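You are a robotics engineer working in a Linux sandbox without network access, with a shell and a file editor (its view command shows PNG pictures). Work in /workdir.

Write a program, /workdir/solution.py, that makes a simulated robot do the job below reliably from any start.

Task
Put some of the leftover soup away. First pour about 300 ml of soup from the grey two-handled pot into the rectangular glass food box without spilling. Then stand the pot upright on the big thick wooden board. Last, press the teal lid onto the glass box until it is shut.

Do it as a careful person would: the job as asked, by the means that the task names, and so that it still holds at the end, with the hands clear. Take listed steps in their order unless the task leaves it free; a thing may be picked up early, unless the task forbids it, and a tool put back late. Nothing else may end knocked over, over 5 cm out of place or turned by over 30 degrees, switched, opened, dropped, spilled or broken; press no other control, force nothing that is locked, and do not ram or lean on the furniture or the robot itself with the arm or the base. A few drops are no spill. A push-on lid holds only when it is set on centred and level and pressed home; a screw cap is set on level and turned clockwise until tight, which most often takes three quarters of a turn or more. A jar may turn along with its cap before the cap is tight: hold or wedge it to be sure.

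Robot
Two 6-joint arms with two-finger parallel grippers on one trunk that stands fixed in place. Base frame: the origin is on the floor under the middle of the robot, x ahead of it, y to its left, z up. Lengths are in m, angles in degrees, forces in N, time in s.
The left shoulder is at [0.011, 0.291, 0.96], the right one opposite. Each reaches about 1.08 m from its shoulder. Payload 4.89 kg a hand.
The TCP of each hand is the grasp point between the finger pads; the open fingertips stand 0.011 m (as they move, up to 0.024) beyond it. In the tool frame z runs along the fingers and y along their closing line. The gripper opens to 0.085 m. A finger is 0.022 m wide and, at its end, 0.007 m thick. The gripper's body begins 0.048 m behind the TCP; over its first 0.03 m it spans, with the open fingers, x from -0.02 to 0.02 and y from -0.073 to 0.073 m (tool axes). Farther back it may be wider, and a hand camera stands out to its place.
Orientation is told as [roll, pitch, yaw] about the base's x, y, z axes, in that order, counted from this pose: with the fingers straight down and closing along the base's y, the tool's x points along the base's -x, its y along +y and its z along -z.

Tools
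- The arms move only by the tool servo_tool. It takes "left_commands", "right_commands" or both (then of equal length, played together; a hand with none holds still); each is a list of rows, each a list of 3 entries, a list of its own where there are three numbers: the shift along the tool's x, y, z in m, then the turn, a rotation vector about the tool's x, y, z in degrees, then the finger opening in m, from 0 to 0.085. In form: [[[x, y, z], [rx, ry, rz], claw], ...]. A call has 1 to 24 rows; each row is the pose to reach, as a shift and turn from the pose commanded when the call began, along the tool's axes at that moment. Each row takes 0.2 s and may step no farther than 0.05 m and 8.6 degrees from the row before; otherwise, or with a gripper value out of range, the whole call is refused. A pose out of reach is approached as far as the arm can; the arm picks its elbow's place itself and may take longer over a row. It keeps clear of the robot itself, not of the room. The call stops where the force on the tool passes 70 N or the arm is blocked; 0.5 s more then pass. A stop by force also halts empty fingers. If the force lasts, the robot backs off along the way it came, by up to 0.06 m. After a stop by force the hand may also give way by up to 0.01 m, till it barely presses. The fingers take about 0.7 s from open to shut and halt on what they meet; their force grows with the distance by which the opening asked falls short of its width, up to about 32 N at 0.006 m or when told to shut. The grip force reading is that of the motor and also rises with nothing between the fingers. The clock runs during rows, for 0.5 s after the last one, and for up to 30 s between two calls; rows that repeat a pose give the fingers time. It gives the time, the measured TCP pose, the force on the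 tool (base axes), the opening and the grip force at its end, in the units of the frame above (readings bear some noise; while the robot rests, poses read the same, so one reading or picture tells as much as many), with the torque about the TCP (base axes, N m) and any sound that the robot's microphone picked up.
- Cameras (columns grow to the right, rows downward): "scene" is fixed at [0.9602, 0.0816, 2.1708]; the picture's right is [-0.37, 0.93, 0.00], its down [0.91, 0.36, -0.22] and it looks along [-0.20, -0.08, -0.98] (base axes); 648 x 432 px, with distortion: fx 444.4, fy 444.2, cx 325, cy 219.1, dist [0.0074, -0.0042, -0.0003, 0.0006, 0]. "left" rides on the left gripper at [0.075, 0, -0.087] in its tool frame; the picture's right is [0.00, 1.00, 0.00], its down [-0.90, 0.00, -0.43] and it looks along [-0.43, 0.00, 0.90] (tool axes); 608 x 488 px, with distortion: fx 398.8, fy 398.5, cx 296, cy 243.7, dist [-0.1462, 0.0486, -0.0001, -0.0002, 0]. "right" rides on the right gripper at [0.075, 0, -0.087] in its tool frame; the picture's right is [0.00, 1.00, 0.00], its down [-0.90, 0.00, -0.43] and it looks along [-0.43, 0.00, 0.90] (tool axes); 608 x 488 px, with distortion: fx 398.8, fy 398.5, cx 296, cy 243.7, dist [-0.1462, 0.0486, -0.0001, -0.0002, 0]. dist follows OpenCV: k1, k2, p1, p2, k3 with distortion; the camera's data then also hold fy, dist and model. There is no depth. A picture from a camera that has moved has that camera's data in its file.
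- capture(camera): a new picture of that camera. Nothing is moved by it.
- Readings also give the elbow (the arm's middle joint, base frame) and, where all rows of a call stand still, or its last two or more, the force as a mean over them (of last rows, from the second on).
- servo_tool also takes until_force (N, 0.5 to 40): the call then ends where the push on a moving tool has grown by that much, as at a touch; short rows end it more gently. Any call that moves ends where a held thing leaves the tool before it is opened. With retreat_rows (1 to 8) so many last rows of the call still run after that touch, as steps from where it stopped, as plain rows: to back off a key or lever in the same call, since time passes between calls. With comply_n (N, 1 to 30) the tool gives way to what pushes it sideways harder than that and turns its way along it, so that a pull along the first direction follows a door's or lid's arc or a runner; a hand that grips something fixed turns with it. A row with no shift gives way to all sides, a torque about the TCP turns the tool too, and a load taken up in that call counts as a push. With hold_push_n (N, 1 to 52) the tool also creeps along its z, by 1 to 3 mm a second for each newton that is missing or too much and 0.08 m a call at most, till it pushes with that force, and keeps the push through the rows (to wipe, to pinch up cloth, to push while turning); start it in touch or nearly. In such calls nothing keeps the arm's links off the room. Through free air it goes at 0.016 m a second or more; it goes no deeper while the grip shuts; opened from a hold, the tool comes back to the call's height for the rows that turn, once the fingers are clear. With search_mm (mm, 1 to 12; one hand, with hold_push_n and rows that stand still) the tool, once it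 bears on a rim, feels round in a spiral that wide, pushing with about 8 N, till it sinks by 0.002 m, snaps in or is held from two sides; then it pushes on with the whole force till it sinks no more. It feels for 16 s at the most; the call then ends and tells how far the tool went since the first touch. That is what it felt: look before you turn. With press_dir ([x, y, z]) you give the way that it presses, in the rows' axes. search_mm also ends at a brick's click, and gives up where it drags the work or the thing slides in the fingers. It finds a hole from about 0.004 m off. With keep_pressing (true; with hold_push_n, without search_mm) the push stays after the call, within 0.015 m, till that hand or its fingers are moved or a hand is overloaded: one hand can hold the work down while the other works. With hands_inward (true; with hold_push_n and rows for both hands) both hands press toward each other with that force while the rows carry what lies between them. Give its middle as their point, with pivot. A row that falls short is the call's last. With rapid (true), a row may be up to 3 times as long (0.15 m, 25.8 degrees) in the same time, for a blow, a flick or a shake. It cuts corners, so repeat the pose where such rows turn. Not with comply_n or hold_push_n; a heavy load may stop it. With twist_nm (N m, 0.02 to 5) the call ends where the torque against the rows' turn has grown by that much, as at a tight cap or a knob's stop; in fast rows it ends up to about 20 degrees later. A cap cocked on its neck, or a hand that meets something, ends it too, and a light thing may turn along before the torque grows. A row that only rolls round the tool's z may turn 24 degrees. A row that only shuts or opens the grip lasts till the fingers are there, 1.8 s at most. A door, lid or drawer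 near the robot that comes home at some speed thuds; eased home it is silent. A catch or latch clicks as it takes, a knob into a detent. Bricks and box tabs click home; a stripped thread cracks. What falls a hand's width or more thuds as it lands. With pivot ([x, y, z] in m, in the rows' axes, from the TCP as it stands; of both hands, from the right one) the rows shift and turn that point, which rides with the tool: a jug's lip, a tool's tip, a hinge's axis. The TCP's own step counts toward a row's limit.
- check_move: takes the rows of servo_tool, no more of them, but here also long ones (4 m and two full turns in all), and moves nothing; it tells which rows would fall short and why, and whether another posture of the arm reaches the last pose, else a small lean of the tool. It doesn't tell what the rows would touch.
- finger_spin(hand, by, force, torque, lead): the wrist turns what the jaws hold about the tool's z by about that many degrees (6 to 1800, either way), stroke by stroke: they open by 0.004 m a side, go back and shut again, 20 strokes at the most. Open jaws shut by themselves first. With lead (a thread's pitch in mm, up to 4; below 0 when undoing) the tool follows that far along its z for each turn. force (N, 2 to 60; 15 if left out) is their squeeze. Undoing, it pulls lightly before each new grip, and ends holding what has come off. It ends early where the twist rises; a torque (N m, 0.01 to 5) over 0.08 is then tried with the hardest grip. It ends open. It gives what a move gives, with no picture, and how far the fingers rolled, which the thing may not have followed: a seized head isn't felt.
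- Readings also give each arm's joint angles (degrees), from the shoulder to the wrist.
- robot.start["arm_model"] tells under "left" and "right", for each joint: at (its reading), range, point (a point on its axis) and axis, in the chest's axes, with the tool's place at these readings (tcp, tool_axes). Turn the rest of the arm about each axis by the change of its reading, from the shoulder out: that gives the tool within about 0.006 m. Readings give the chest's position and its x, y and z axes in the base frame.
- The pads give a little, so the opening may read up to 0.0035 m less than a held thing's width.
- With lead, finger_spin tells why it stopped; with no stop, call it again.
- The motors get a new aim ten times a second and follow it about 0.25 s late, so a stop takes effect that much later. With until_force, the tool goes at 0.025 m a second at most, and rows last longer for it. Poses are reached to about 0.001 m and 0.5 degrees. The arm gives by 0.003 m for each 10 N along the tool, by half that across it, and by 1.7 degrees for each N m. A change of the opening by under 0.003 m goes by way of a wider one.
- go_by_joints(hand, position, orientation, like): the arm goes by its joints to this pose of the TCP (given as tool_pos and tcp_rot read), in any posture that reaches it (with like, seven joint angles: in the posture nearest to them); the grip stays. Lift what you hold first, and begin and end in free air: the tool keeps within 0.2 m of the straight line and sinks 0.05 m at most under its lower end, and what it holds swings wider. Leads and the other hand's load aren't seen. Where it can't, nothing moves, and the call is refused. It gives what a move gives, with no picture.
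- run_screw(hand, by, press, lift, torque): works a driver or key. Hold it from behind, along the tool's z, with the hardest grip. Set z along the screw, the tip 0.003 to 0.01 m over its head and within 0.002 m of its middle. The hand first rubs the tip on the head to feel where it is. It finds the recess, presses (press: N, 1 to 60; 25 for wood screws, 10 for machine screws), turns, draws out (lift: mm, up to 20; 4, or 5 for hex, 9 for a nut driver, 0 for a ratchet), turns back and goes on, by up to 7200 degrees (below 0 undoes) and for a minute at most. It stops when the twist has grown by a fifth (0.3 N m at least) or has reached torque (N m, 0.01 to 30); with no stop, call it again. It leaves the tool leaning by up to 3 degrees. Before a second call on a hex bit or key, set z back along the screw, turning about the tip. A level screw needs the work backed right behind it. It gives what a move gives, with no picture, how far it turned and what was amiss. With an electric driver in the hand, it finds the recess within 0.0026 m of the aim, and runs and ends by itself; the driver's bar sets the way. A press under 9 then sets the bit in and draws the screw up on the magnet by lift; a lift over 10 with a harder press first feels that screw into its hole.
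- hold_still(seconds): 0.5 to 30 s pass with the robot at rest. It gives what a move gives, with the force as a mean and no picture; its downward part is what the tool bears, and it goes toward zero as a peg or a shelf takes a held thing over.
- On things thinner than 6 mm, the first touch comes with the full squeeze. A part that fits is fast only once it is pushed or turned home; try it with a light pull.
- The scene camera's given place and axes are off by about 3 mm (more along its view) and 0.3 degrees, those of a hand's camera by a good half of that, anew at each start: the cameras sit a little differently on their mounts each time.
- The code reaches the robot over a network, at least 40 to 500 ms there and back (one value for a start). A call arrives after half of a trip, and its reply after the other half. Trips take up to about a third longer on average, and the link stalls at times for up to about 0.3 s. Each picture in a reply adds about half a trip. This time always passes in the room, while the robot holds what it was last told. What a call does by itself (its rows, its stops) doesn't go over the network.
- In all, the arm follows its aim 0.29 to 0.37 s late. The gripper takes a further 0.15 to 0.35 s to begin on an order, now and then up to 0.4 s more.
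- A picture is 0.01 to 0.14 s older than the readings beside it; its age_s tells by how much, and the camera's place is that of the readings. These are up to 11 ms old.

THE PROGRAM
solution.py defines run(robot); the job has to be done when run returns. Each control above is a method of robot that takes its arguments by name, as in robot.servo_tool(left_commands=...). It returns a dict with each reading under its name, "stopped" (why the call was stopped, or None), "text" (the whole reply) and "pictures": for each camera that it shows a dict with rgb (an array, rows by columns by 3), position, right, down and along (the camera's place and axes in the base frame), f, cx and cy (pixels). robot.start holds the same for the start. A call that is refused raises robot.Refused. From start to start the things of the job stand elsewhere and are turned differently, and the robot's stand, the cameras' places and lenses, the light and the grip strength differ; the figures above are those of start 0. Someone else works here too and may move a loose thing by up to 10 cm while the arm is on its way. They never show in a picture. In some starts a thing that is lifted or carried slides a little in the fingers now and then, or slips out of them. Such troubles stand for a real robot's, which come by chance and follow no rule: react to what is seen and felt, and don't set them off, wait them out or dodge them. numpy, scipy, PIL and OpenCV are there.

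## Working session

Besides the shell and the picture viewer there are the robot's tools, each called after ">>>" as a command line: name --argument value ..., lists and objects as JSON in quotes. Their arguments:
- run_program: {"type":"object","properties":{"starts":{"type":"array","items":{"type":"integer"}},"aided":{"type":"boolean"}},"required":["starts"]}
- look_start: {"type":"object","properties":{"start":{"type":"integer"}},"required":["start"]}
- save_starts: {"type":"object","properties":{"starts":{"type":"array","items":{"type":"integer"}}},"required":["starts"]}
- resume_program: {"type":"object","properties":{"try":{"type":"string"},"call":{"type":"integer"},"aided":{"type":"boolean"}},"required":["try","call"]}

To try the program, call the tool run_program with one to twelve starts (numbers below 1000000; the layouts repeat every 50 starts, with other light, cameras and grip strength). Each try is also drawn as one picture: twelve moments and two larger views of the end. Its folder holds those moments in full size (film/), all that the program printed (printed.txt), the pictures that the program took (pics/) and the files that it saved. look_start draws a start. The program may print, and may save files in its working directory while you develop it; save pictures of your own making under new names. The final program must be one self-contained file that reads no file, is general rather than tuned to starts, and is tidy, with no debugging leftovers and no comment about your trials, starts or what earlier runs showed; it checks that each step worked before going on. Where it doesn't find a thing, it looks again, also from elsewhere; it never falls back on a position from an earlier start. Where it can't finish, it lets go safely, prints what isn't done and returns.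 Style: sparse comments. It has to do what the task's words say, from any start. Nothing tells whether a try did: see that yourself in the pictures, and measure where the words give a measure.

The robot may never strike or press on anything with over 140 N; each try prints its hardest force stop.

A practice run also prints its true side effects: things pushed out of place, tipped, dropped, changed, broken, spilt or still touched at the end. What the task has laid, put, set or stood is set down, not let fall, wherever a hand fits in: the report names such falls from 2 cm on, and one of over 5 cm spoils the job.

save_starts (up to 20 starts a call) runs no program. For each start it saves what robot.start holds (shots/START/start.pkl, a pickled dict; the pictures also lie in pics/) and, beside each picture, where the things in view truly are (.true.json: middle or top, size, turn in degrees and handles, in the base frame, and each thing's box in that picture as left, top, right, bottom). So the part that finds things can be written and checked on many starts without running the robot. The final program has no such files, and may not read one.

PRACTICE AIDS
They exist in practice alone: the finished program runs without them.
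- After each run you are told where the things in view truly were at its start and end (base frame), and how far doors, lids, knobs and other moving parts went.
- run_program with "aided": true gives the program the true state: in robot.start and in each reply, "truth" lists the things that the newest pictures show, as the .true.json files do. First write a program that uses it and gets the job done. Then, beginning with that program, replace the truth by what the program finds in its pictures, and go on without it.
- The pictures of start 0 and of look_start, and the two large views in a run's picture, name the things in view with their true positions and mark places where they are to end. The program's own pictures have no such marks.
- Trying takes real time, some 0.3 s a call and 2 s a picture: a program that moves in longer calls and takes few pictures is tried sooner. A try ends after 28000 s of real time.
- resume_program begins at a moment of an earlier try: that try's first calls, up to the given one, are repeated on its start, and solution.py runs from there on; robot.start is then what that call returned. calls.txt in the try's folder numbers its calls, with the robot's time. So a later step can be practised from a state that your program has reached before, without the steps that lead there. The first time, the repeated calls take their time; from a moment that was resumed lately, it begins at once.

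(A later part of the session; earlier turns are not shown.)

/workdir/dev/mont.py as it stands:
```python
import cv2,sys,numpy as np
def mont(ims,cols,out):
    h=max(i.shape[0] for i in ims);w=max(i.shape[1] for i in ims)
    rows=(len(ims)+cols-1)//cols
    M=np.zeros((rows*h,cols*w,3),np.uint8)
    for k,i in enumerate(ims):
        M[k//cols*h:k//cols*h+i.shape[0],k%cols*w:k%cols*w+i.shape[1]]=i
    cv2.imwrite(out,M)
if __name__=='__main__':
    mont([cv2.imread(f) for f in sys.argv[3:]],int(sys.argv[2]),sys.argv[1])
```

View /workdir/dev/m0.png

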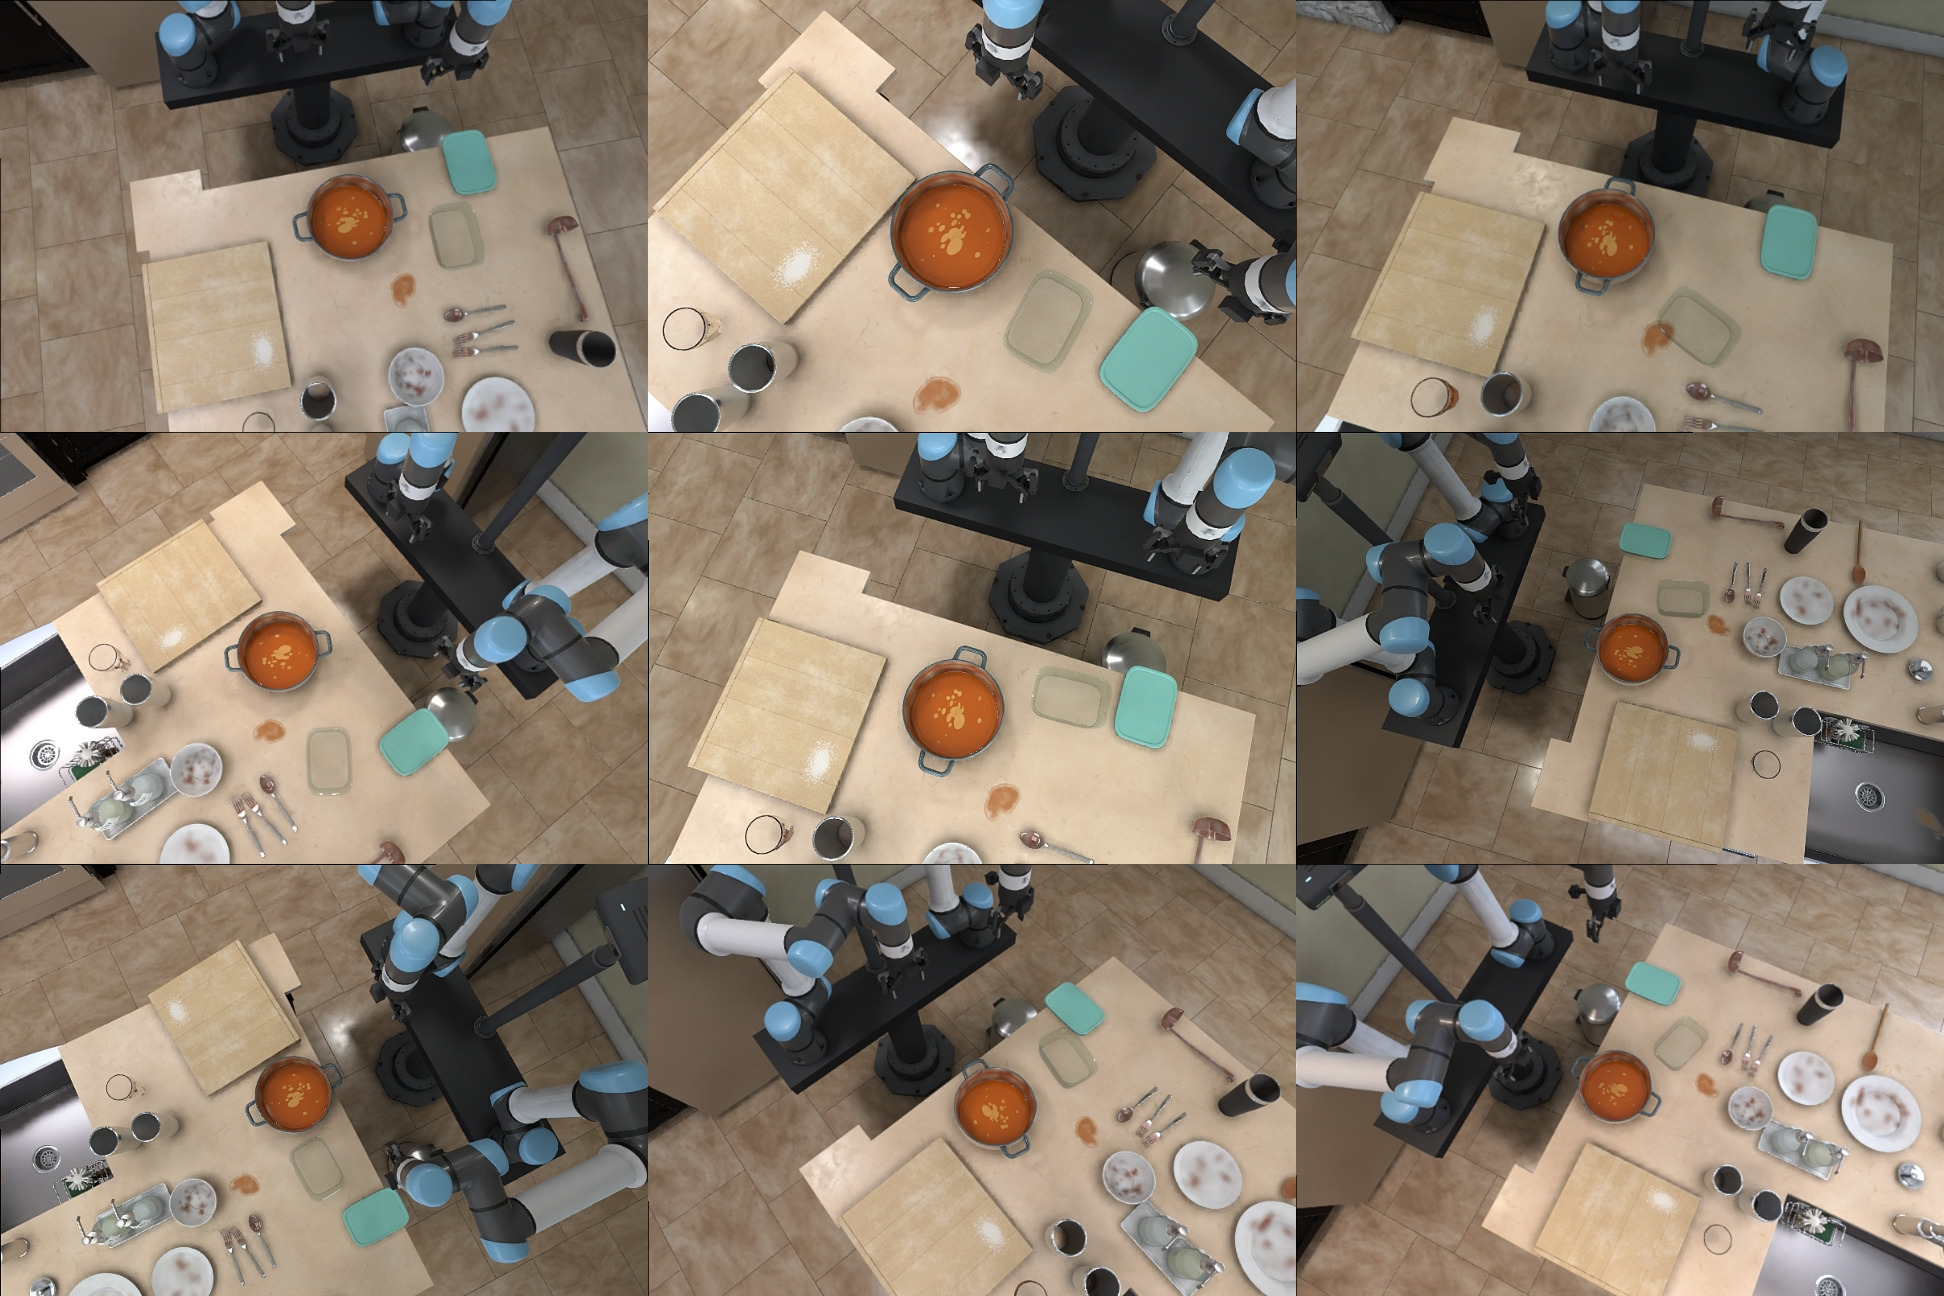

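View /workdir/dev/m1.png

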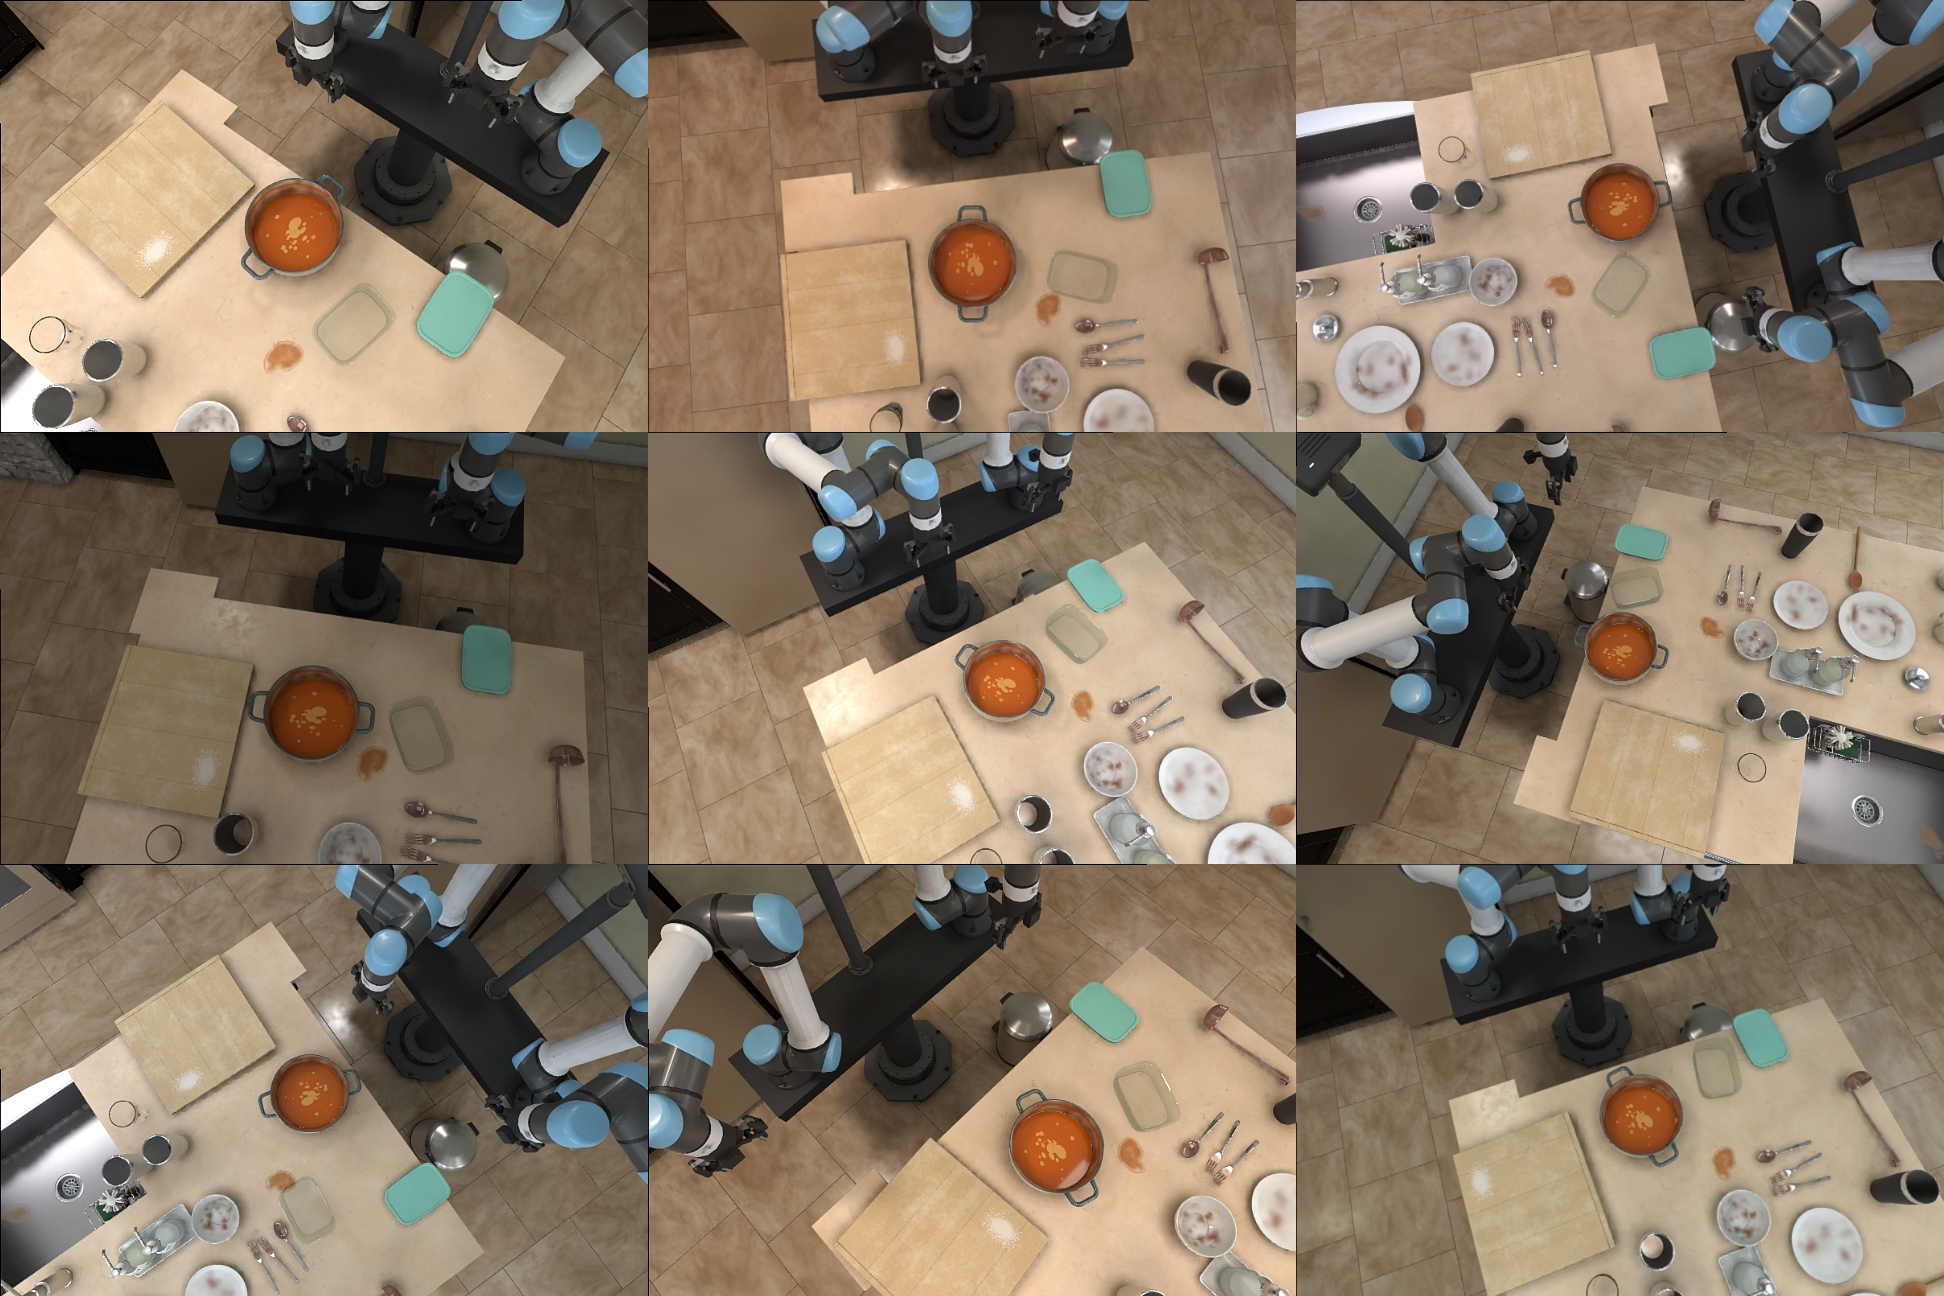

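```bash
cd /workdir; python3 dev/mont.py dev/m2.png 3 shots/{2,7,12}/pics/000_right.png shots/{1,2,7}/pics/000_left.png
```

```text
(no output)
```

View /workdir/dev/m2.png

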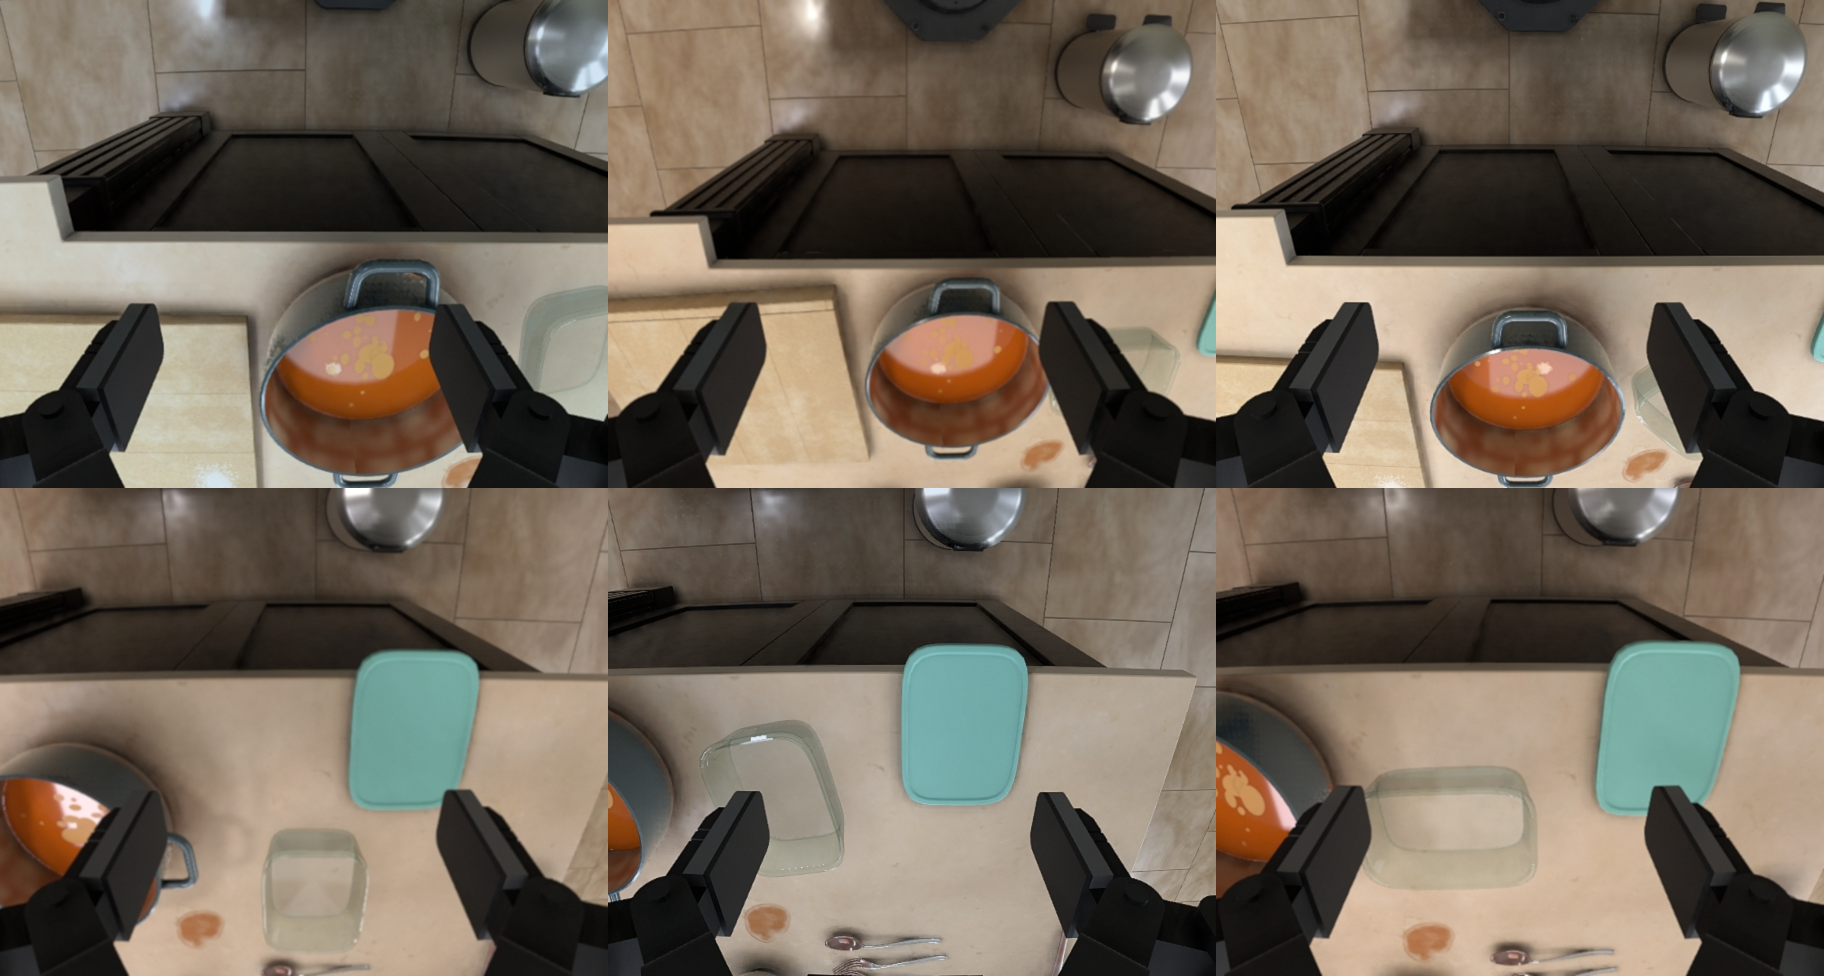

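```bash
cd /workdir; cat > dev/lib0.py <<'E'
import numpy as np, cv2, pickle
from scipy.spatial.transform import Rotation as Rot
R0=np.diag([-1.,1,-1]); HANDS=('left','right')
def unit(v): v=np.asarray(v,float); return v/np.linalg.norm(v)
def rotv(axis,deg): return Rot.from_rotvec(unit(axis)*np.radians(deg)).as_matrix()
def rz(d): return rotv([0,0,1],d)
def pose(p,R=np.eye(3)):
    T=np.eye(4);T[:3,:3]=R;T[:3,3]=p;return T
def from_rpy(r): return Rot.from_euler('xyz',r,degrees=True).as_matrix()@R0
def to_rpy(R): return Rot.from_matrix(R@R0).as_euler('xyz',degrees=True)
def frame(z,y):
    z=unit(z);y=np.asarray(y,float);y=unit(y-z*(y@z));return np.column_stack([np.cross(y,z),y,z])
def blend(A,B,s):
    w=Rot.from_matrix(A[:3,:3].T@B[:3,:3]).as_rotvec()
    return pose(A[:3,3]*(1-s)+B[:3,3]*s,A[:3,:3]@Rot.from_rotvec(w*s).as_matrix())
def gap(A,B):
    return np.linalg.norm(A[:3,3]-B[:3,3]),np.degrees(Rot.from_matrix(A[:3,:3].T@B[:3,:3]).magnitude())
CAM=pose([0.075,0,-0.087],np.column_stack([[0,1,0],[-0.9029,0,-0.43],[-0.43,0,0.9029]]))
def look_pose(eye,target,right):
    z=unit(np.array(target)-eye);x=np.array(right,float);x=unit(x-z*(x@z))
    return pose(eye,np.column_stack([x,np.cross(z,x),z]))@np.linalg.inv(CAM)
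class Bot:
    def __init__(s,robot):
        s.r=robot;s.last=robot.start;s.n=0
        s.cmd={h:s.meas(h) for h in HANDS}
        s.grip={h:min(.085,max(0,s.last[h+'_grip_width'])) for h in HANDS}
    def meas(s,h): return pose(s.last[h+'_tool_pos'],from_rpy(s.last[h+'_tcp_rot']))
    def F(s,h): return np.array(s.last[h+'_contact_force'])
    def show(s,tag='',hands=HANDS):
        L=s.last
        print(tag,'t',L['clock'],'stopped',L['stopped'],'sound',L.get('sound'))
        for h in hands:
            print('   ',h[0],L[h+'_tool_pos'],L[h+'_tcp_rot'],'F',L[h+'_contact_force'],'M',L[h+'_wrist_torque'],'w',L[h+'_grip_width'],L[h+'_grip_force'],'q',L[h+'_joint angles'],'err %.4f %.1f'%gap(s.cmd[h],s.meas(h)))
    def take(s,r):
        s.last={**s.last,'sound':None,**r}; return r
    def play(s,paths,grips=None,**kw):
        n=len(next(iter(paths.values())))
        for h,g in (grips or {}).items(): s.grip[h]=g
        for i in range(0,n,24):
            args={}
            for h,P in paths.items():
                inv=np.linalg.inv(s.cmd[h]);rows=[]
                for T in P[i:i+24]:
                    D=inv@T
                    rows.append([D[:3,3].tolist(),np.degrees(Rot.from_matrix(D[:3,:3]).as_rotvec()).tolist(),float(s.grip[h])])
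                args[h+'_commands']=rows
            r=s.take(s.r.servo_tool(**args,**kw))
            if r['stopped']:
                for h in paths: s.cmd[h]=s.meas(h)
                return r['stopped']
            for h,P in paths.items(): s.cmd[h]=P[i:i+24][-1]
    def move(s,goals,v=.04,w=7,grips=None,ease=False,**kw):
        n=1
        for h,T in goals.items():
            d,a=gap(s.cmd[h],T);n=max(n,d/v,a/w)
        n=int(np.ceil(n*(1.57 if ease else 1)))
        ss=np.arange(1,n+1)/n
        if ease: ss=(1-np.cos(np.pi*ss))/2
        return s.play({h:[blend(s.cmd[h],T,u) for u in ss] for h,T in goals.items()},grips,**kw)
    def fingers(s,grips):
        return s.play({h:[s.cmd[h]] for h in grips},grips)
    def joints(s,h,T,like=None):
        kw={} if like is None else {'like':[float(x) for x in like]}
        r=s.take(s.r.go_by_joints(hand=h,position=T[:3,3].tolist(),orientation=to_rpy(T[:3,:3]).tolist(),**kw))
        s.cmd[h]=s.meas(h) if r['stopped'] else T
        return r['stopped']
    def still(s,t): return s.take(s.r.hold_still(seconds=t))
    def cap(s,c,name=None):
        r=s.r.capture(camera=c);p=r['pictures'][c]
        if name: pickle.dump({'pic':p,'truth':r.get('truth'),'last':{k:v for k,v in s.last.items() if k!='pictures'}},open(name+'.pkl','wb'))
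        return p
def truth(r,name):
    for t in r['truth']:
        if t['name']==name: return t
E
cat > dev/e1.py <<'E'
def run(robot):
    b=Bot(robot)
    print(robot.start.get('truth'))
    print([m for m in dir(robot) if not m.startswith('_')])
    views=[('left',[.45,.40,1.12],[.58,.40,.92],[0,1,0]),
           ('left',[.62,.40,1.22],[.62,.40,.92],[0,1,0]),
           ('left',[.60,.29,1.15],[.84,.29,.95],[0,1,0]),
           ('left',[.74,.29,1.22],[.84,.29,.95],[0,1,0]),
           ('left',[.62,.16,1.2],[.734,.15,1.0],[0,1,0]),
           ('left',[.4,.3,1.35],[.7,.3,.9],[0,1,0]),
           ('right',[.70,-.16,1.22],[.742,-.166,1.0],[0,1,0]),
           ('right',[.50,-.17,1.18],[.742,-.12,1.0],[0,1,0]),
           ('right',[.68,-.05,1.35],[.738,-.008,1.0],[0,1,0]),
           ('right',[.55,-.5,1.2],[.9,-.5,.94],[0,1,0])]
    for i,(h,e,t,r) in enumerate(views):
        T=look_pose(np.array(e),t,r)
        b.move({h:T}); b.show(str(i),[h]); b.cap(h,'v%d'%i)
    print(b.last['text']); print(b.last.keys())
    r=b.still(2); print(r['text'])
E
cat dev/lib0.py dev/e1.py > solution.py
```

```text
(no output)
```

>>> run_program --starts '[1]' --aided true

```text
start 1: the program ran to its end; ended at 36 s after 21 calls; force stops 0; side effects: none; picture: runs/003_start1/film.png
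truly, at the start (base frame, m): enamel pot middle [0.738, -0.008, 0.969], turned 91.0 degrees; glass food box middle [0.844, 0.289, 0.95], turned 179.0 degrees; pastry board middle [0.957, -0.446, 0.92], turned 180.0 degrees; box lid middle [0.62, 0.4, 0.925], turned 180.0 degrees
truly, at the end (base frame, m): enamel pot middle [0.738, -0.008, 0.969], turned 91.0 degrees; glass food box middle [0.844, 0.289, 0.95], turned 179.0 degrees; pastry board middle [0.957, -0.446, 0.92], turned 180.0 degrees; box lid middle [0.62, 0.4, 0.925], turned 180.0 degrees
0614, 1.2248] [7.0, 6.5, 3.1] F [0.8, 0.2, 0.5] M [0.04, 0.04, 0.01] w 0.0851 0.1 q [15.9, 49.5, 0.0, 3.6, 48.3, 81.7, 12.9] err 0.0411 9.4
9 t 32.1 stopped None sound None
    r [0.6466, -0.5229, 1.121] [0.8, -37.1, 0.1] F [0.7, 0.7, 0.3] M [0.0, -0.01, 0.0] w 0.0851 0.0 q [-30.7, -3.1, 0.0, 111.6, 141.2, 71.3, -25.5] err 0.0450 9.2
clock: 32.1
left_tool_pos: [0.4849, 0.3013, 1.2751]
left_tcp_rot: [-0.3, -8.3, 0.0]
left_contact_force: [0.2, -0.3, 0.3]
left_wrist_torque: [0.01, 0.03, -0.02]
left_grip_width: 0.0854
left_grip_force: 0.0
left_joint angles: [-2.4, -11.7, 0.0, 83.3, 79.8, 89.4, -2.4]
left_elbow: [-0.026, 0.4105, 1.3768]
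right_tool_pos: [0.6466, -0.5229, 1.121]
right_tcp_rot: [0.8, -37.1, 0.1]
right_contact_force: [0.7, 0.7, 0.3]
right_wrist_torque: [0.0, -0.01, 0.0]
right_grip_width: 0.0851
right_grip_force: 0.0
right_joint angles: [-30.7, -3.1, 0.0, 111.6, 141.2, 71.3, -25.5]
right_elbow: [0.0442, -0.4028, 1.3836]
right joints allow a turn about the tool's z of: [200.0, -150.0]
chest position: [0.0002, -0.0001, 0.96]
chest axes: [[1.0, -0.0001, -0.0001], [0.0001, 1.0, 0.0001], [0.0001, -0.0001, 1.0]]
dict_keys(['stopped', 'text', 'clock', 'left_tool_pos', 'left_tcp_rot', 'left_contact_force', 'left_wrist_torque', 'left_grip_width', 'left_grip_force', 'left_joint angles', 'left_elbow', 'right_tool_pos', 'right_tcp_rot', 'right_contact_force', 'right_wrist_torque', 'right_grip_width', 'right_grip_force', 'right_joint angles', 'right_elbow', 'chest position', 'chest axes', 'truth', 'pictures', 'arm_model', 'sound', "left joints allow a turn about the tool's z of", "right joints allow a turn about the tool's z of", 'right hand out of reach, approached as far as the arm can'])
clock: 35.7
left_tool_pos: [0.4848, 0.3016, 1.2751]
left_tcp_rot: [-0.3, -8.3, 0.0]
left_contact_force: [-0.2, -1.0, 0.4]
left_mean force: [0.15, -0.07, 0.0]
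left_wrist_torque: [-0.04, 0.04, -0.01]
left_grip_width: 0.0854
left_grip_force: 0.2
left_joint angles: [-2.4, -11.7, 0.0, 83.3, 79.8, 89.4, -2.4]
left_elbow: [-0.026, 0.4105, 1.3768]
right_tool_pos: [0.6466, -0.5224, 1.1211]
right_tcp_rot: [0.7, -37.1, 0.0]
right_contact_force: [-0.4, -0.1, -0.4]
right_mean force: [-0.1, 0.03, 0.2]
right_wrist_torque: [-0.01, 0.03, 0.01]
right_grip_width: 0.0851
right_grip_force: 0.0
right_joint angles: [-30.7, -3.1, 0.0, 111.6, 141.2, 71.4, -25.5]
right_elbow: [0.0442, -0.4028, 1.3836]
chest position: [0.0001, -0.0, 0.96]
chest axes: [[1.0, 0.0, 0.0], [0.0, 1.0, 0.0], [0.0, 0.0, 1.0]]
```

```bash
cd /workdir; ls runs/003_start1 runs/003_start1/pics; head -c 3500 runs/003_start1/printed.txt; cat runs/003_start1/calls.txt | cut -c1-200 | head -30; python3 dev/mont.py dev/m.png 3 $(ls runs/003_start1/pics/*.png | tail -10 | head -9)
```

```text
runs/003_start1:
calls.txt
film
film.png
pics
printed.txt
solution.py
v0.pkl
v1.pkl
v2.pkl
v3.pkl
v4.pkl
v5.pkl
v6.pkl
v7.pkl
v8.pkl
v9.pkl

runs/003_start1/pics:
000_left.json
000_left.png
000_right.json
000_right.png
000_scene.json
000_scene.png
002_left.json
002_left.png
005_left.json
005_left.png
007_left.json
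007_left.png
010_left.json
010_left.png
012_left.json
012_left.png
015_left.json
015_left.png
017_right.json
017_right.png
020_right.json
020_right.png
022_right.json
022_right.png
025_right.json
025_right.png
[{'name': 'enamel pot', 'centre': [0.738, -0.008, 0.969], 'size': [0.336, 0.242, 0.098], 'yaw': 91.0, 'tilt': 0, 'foot_top_z': [0.92, 1.018], 'handles': [[0.742, -0.166, 1.008], [0.734, 0.15, 1.008]]}, {'name': 'glass food box', 'centre': [0.844, 0.289, 0.95], 'size': [0.194, 0.134, 0.059], 'yaw': 179.0, 'tilt': 0, 'foot_top_z': [0.92, 0.979]}, {'name': 'pastry board', 'centre': [0.957, -0.446, 0.92], 'size': [0.42, 0.376, 0.04], 'yaw': 180.0, 'tilt': 0, 'foot_top_z': [0.9, 0.94]}, {'name': 'box lid', 'centre': [0.62, 0.4, 0.925], 'size': [0.206, 0.142, 0.01], 'yaw': 180.0, 'tilt': 0, 'foot_top_z': [0.92, 0.929]}]
['Refused', 'start']
0 t 2.2 stopped None sound None
    l [0.5355, 0.3992, 1.0423] [0.0, -7.5, -0.2] F [0.0, 0.6, 0.6] M [0.04, -0.03, -0.04] w 0.0854 0.0 q [-14.9, -6.9, 0.0, 113.5, 114.0, 88.1, -15.0] err 0.0016 0.2
1 t 5.1 stopped None sound None
    l [0.6501, 0.3987, 1.1079] [0.1, 25.3, 0.2] F [-1.0, -0.1, -0.1] M [0.01, 0.01, 0.02] w 0.0854 0.3 q [-9.4, 27.9, 0.0, 57.1, 60.0, 94.0, -8.3] err 0.0019 0.2
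2 t 8.4 stopped None sound None
    l [0.7046, 0.2906, 1.1021] [-0.1, -24.7, 0.1] F [0.3, 0.6, -0.1] M [-0.03, 0.01, -0.01] w 0.0854 0.0 q [-0.5, 9.8, 0.0, 94.8, 129.3, 89.7, -0.4] err 0.0007 0.1
3 t 11.2 stopped None sound None
    l [0.8061, 0.2906, 1.1268] [-0.1, 5.1, 0.0] F [-0.4, -0.5, 0.8] M [0.04, -0.02, -0.01] w 0.0854 0.1 q [-0.4, 42.9, 0.0, 31.5, 69.3, 89.9, -0.4] err 0.0010 0.1
4 t 14.0 stopped None sound None
    l [0.7018, 0.1569, 1.1178] [-2.2, -4.0, -1.1] F [0.9, -0.5, -0.1] M [0.0, 0.03, -0.02] w 0.0854 0.0 q [10.7, 23.4, 0.0, 66.3, 94.1, 88.6, 9.6] err 0.0021 0.2
5 t 17.3 stopped None sound None
    l [0.4841, 0.3014, 1.2753] [-0.4, -8.4, 0.0] F [0.2, -0.2, -0.3] M [-0.01, 0.02, -0.01] w 0.0854 0.0 q [-2.5, -11.9, 0.0, 83.4, 79.9, 89.3, -2.4] err 0.0030 0.4
6 t 21.4 stopped None sound None
    r [0.7497, -0.1638, 1.1165] [-1.4, 14.4, -0.4] F [0.8, 0.7, 0.9] M [0.03, 0.02, 0.0] w 0.0851 0.1 q [9.5, 48.2, 0.0, 22.0, 55.8, 89.0, 9.7] err 0.0012 0.4
7 t 24.5 stopped None sound None
    r [0.6073, -0.1531, 1.1395] [6.3, -28.1, 4.5] F [0.4, 0.0, 0.6] M [0.03, 0.01, 0.04] w 0.0851 0.0 q [12.2, 0.5, 0.0, 101.4, 130.5, 87.4, 6.8] err 0.0020 0.1
8 t 27.6 stopped None sound None
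    r [0.7029, -0.0614, 1.2248] [7.0, 6.5, 3.1] F [0.8, 0.2, 0.5] M [0.04, 0.04, 0.01] w 0.0851 0.1 q [15.9, 49.5, 0.0, 3.6, 48.3, 81.7, 12.9] err 0.0411 9.4
9 t 32.1 stopped None sound None
    r [0.6466, -0.5229, 1.121] [0.8, -37.1, 0.1] F [0.7, 0.7, 0.3] M [0.0, -0.01, 0.0] w 0.0851 0.0 q [-30.7, -3.1, 0.0, 111.6, 141.2, 71.3, -25.5] err 0.0450 9.2
clock: 32.1
left_tool_pos: [0.4849, 0.3013, 1.2751]
left_tcp_rot: [-0.3, -8.3, 0.0]
left_contact_force: [0.2, -0.3, 0.3]
left_wrist_torque: [0.01, 0.03, -0.02]
left_grip_width: 0.0854
left_grip_force: 0.0
left_joint angles: [-2.4, -11.7, 0.0, 83.3, 79.8, 89.4, -2.4]
left_elbow: [-0.026, 0.4105, 1.3768]
right_tool_pos: [0.6466, -0.5229, 1.121]
right_tcp_rot: [0.8, -37.1, 0.1]
right_contact_force: [0.7, 0.7, 0.3]
right_wrist_torque: [0.0, -0.01, 0.0]
right_grip_width: 0.0851
right_grip_force: 0.0
right_joint angles: [-30.7, -3.1, 0.0, 111.6, 141.2, 71.3, -25.5]
right_elbow: [0.0442, -0.4028, 1.3836]
right joints allow a turn about the tool's z of: [200.0, -150.0]
chest position: [0.0002, -0.0001, 0.96]
chest axes: [[1.0, -0.0001, -0.0001], [0.0001, 1.0, 0.0001], [0.0001, -0.0001, 1.0]]
dict_keys(['stopped', 'text', 'clock', 'left_tool_pos', 'left_tcp_rot', 'left_contact_force', 'left_wrist_torque1 2.2 s servo_tool
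2 2.7 s capture
3 5.1 s servo_tool
4 5.6 s capture
5 8.4 s servo_tool
6 8.9 s capture
7 11.2 s servo_tool
8 11.7 s capture
9 14.0 s servo_tool
10 14.4 s capture
11 17.3 s servo_tool
12 17.7 s capture
13 21.4 s servo_tool
14 21.8 s capture
15 24.5 s servo_tool
16 24.9 s capture
17 27.6 s servo_tool
18 28.1 s capture
19 32.1 s servo_tool
20 32.5 s capture
21 35.7 s hold_still
```

View /workdir/dev/m.png

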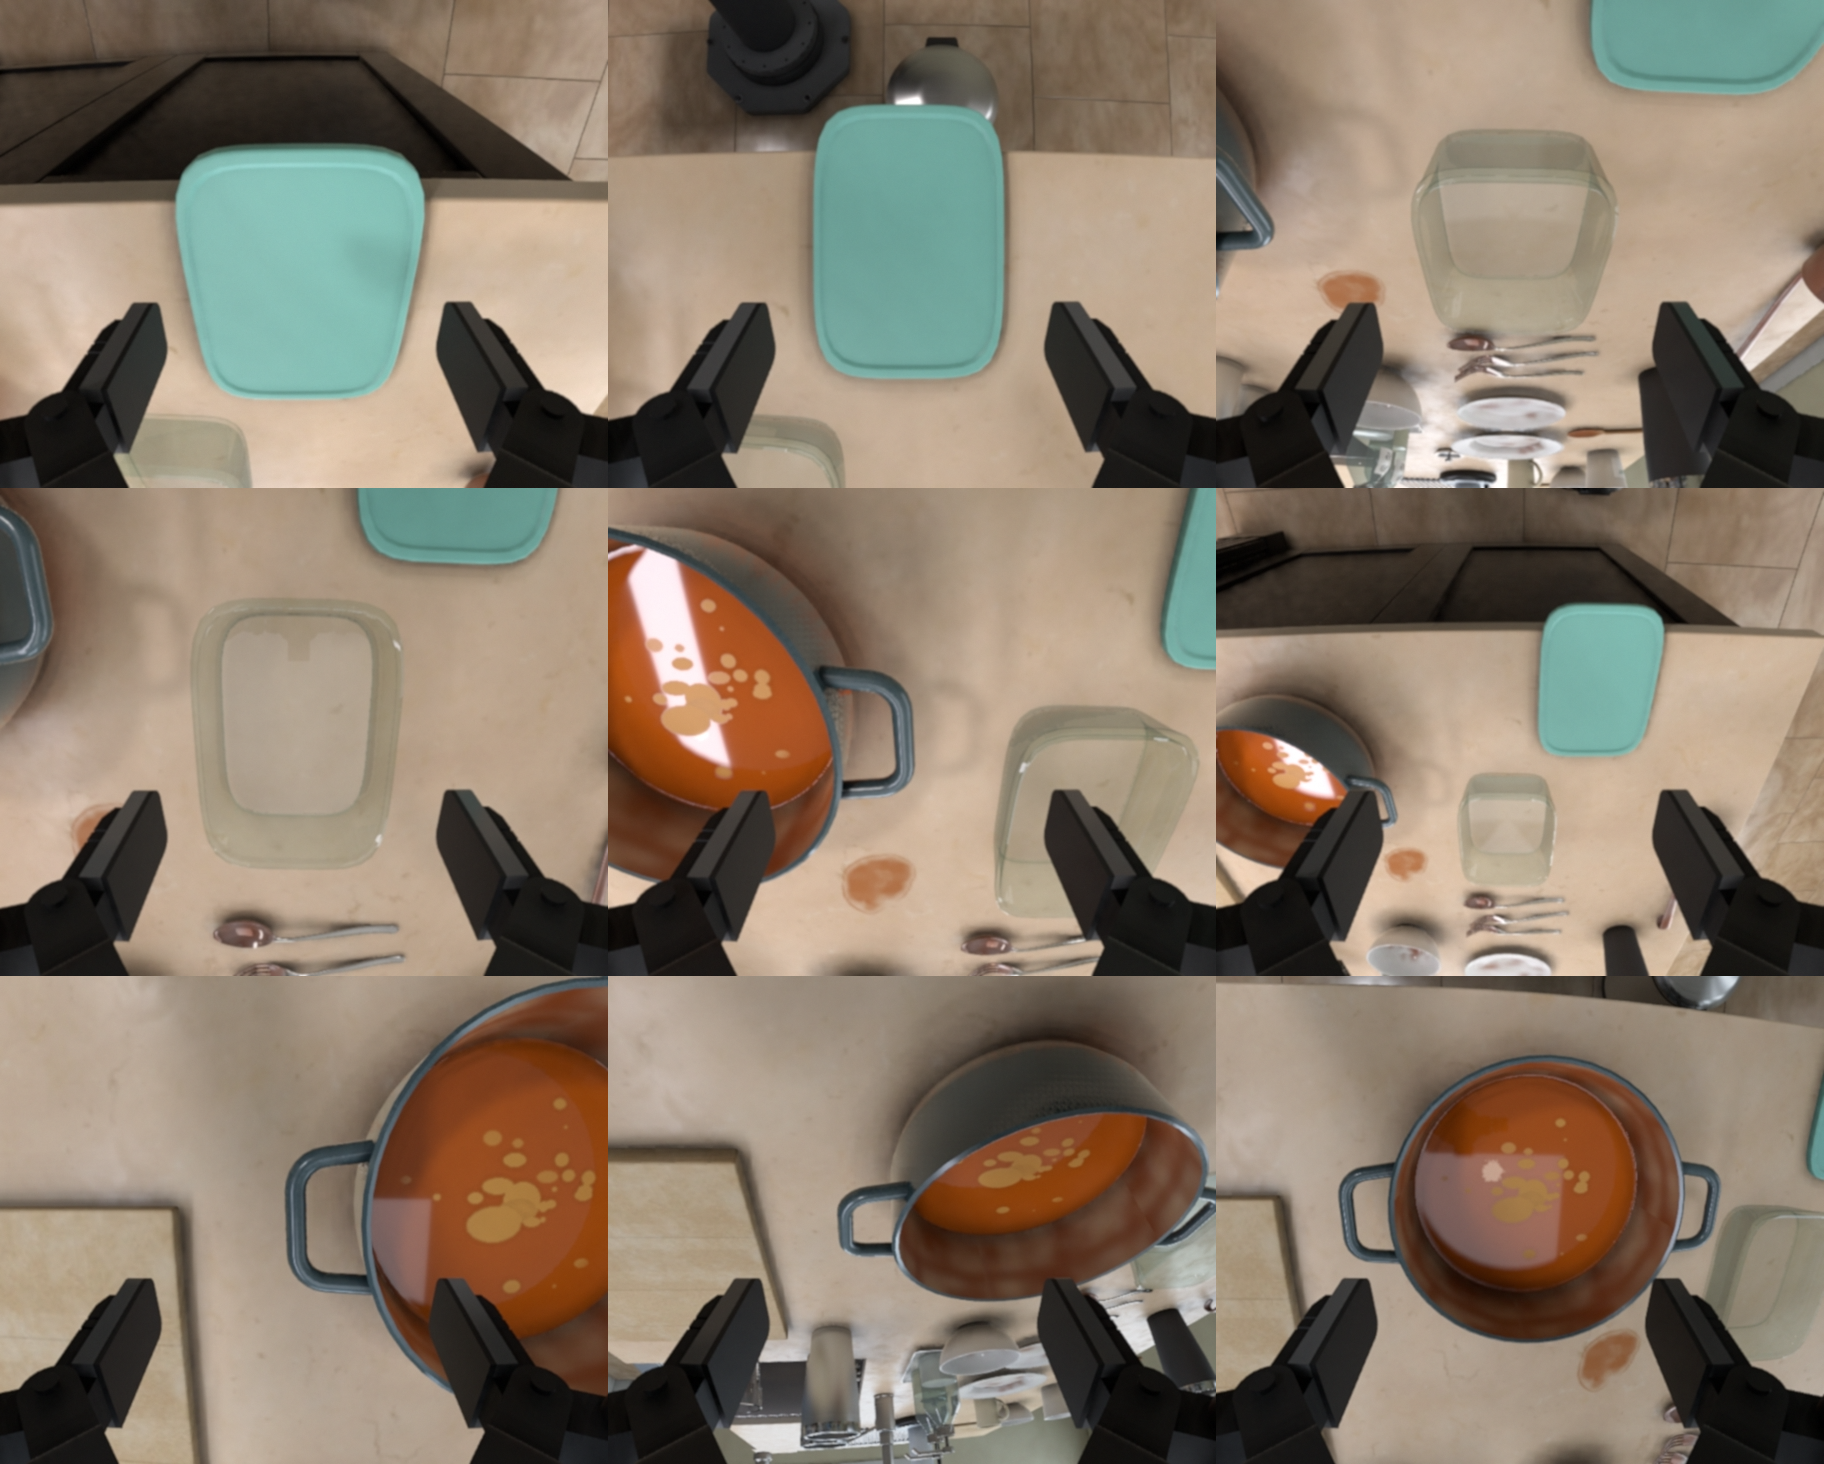

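```bash
cd /workdir; cat > dev/vis0.py <<'E'
import numpy as np, cv2, pickle, json
def project(pic,P):
    d=np.asarray(P,float)-pic['position']
    z=d@pic['along'];x=d@pic['right']/z;y=d@pic['down']/z
    k1,k2,p1,p2,k3=pic['dist'];r2=x*x+y*y;g=1+r2*(k1+r2*(k2+r2*k3))
    return np.stack([pic['cx']+pic['f']*(x*g+2*p1*x*y+p2*(r2+2*x*x)),pic['cy']+pic['fy']*(y*g+p1*(r2+2*y*y)+2*p2*x*y)],-1)
def ortho(pic,c,z,half,res):
    u=np.arange(-half,half,res)
    X,Y=np.meshgrid(c[0]+u,c[1]+u,indexing='ij')
    uv=project(pic,np.stack([X,Y,np.full_like(X,z)],-1)).astype(np.float32)
    return cv2.remap(pic['rgb'][...,::-1],uv[...,0],uv[...,1],cv2.INTER_CUBIC)
def grid(im,half,res,step=.01):
    im=im.copy();o=im.copy()
    for k in range(-40,41):
        p=int(round((half+k*step)/res))
        col=(0,0,255) if k%5==0 else (255,255,255)
        cv2.line(o,(p,0),(p,9999),col,1);cv2.line(o,(0,p),(9999,p),col,1)
    return cv2.addWeighted(im,.75,o,.25,0)
def loadpic(base):
    p=json.load(open(base+'.json'));p={k:(np.array(v) if isinstance(v,list) else v) for k,v in p.items()}
    p['rgb']=cv2.imread(base+'.png')[...,::-1].copy();return p
E
python3 - <<'E'
import sys;sys.path.insert(0,'dev')
from vis0 import *;from mont import mont
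V=[pickle.load(open(f'runs/003_start1/v{i}.pkl','rb'))['pic'] for i in range(10)]
h=.12;r=.0004
ims=[grid(ortho(V[1],(.62,.4),.929,h,r),h,r),grid(ortho(V[3],(.844,.289),.979,h,r),h,r),grid(ortho(V[3],(.844,.289),.922,h,r),h,r),
grid(ortho(V[6],(.738,-.108),1.008,h,r),h,r),grid(ortho(V[8],(.738,-.008),1.018,.18,.0006),.18,.0006),grid(ortho(V[8],(.738,-.008),.95,.18,.0006),.18,.0006)]
mont(ims,3,'dev/m.png')
E
```

```text
(no output)
```

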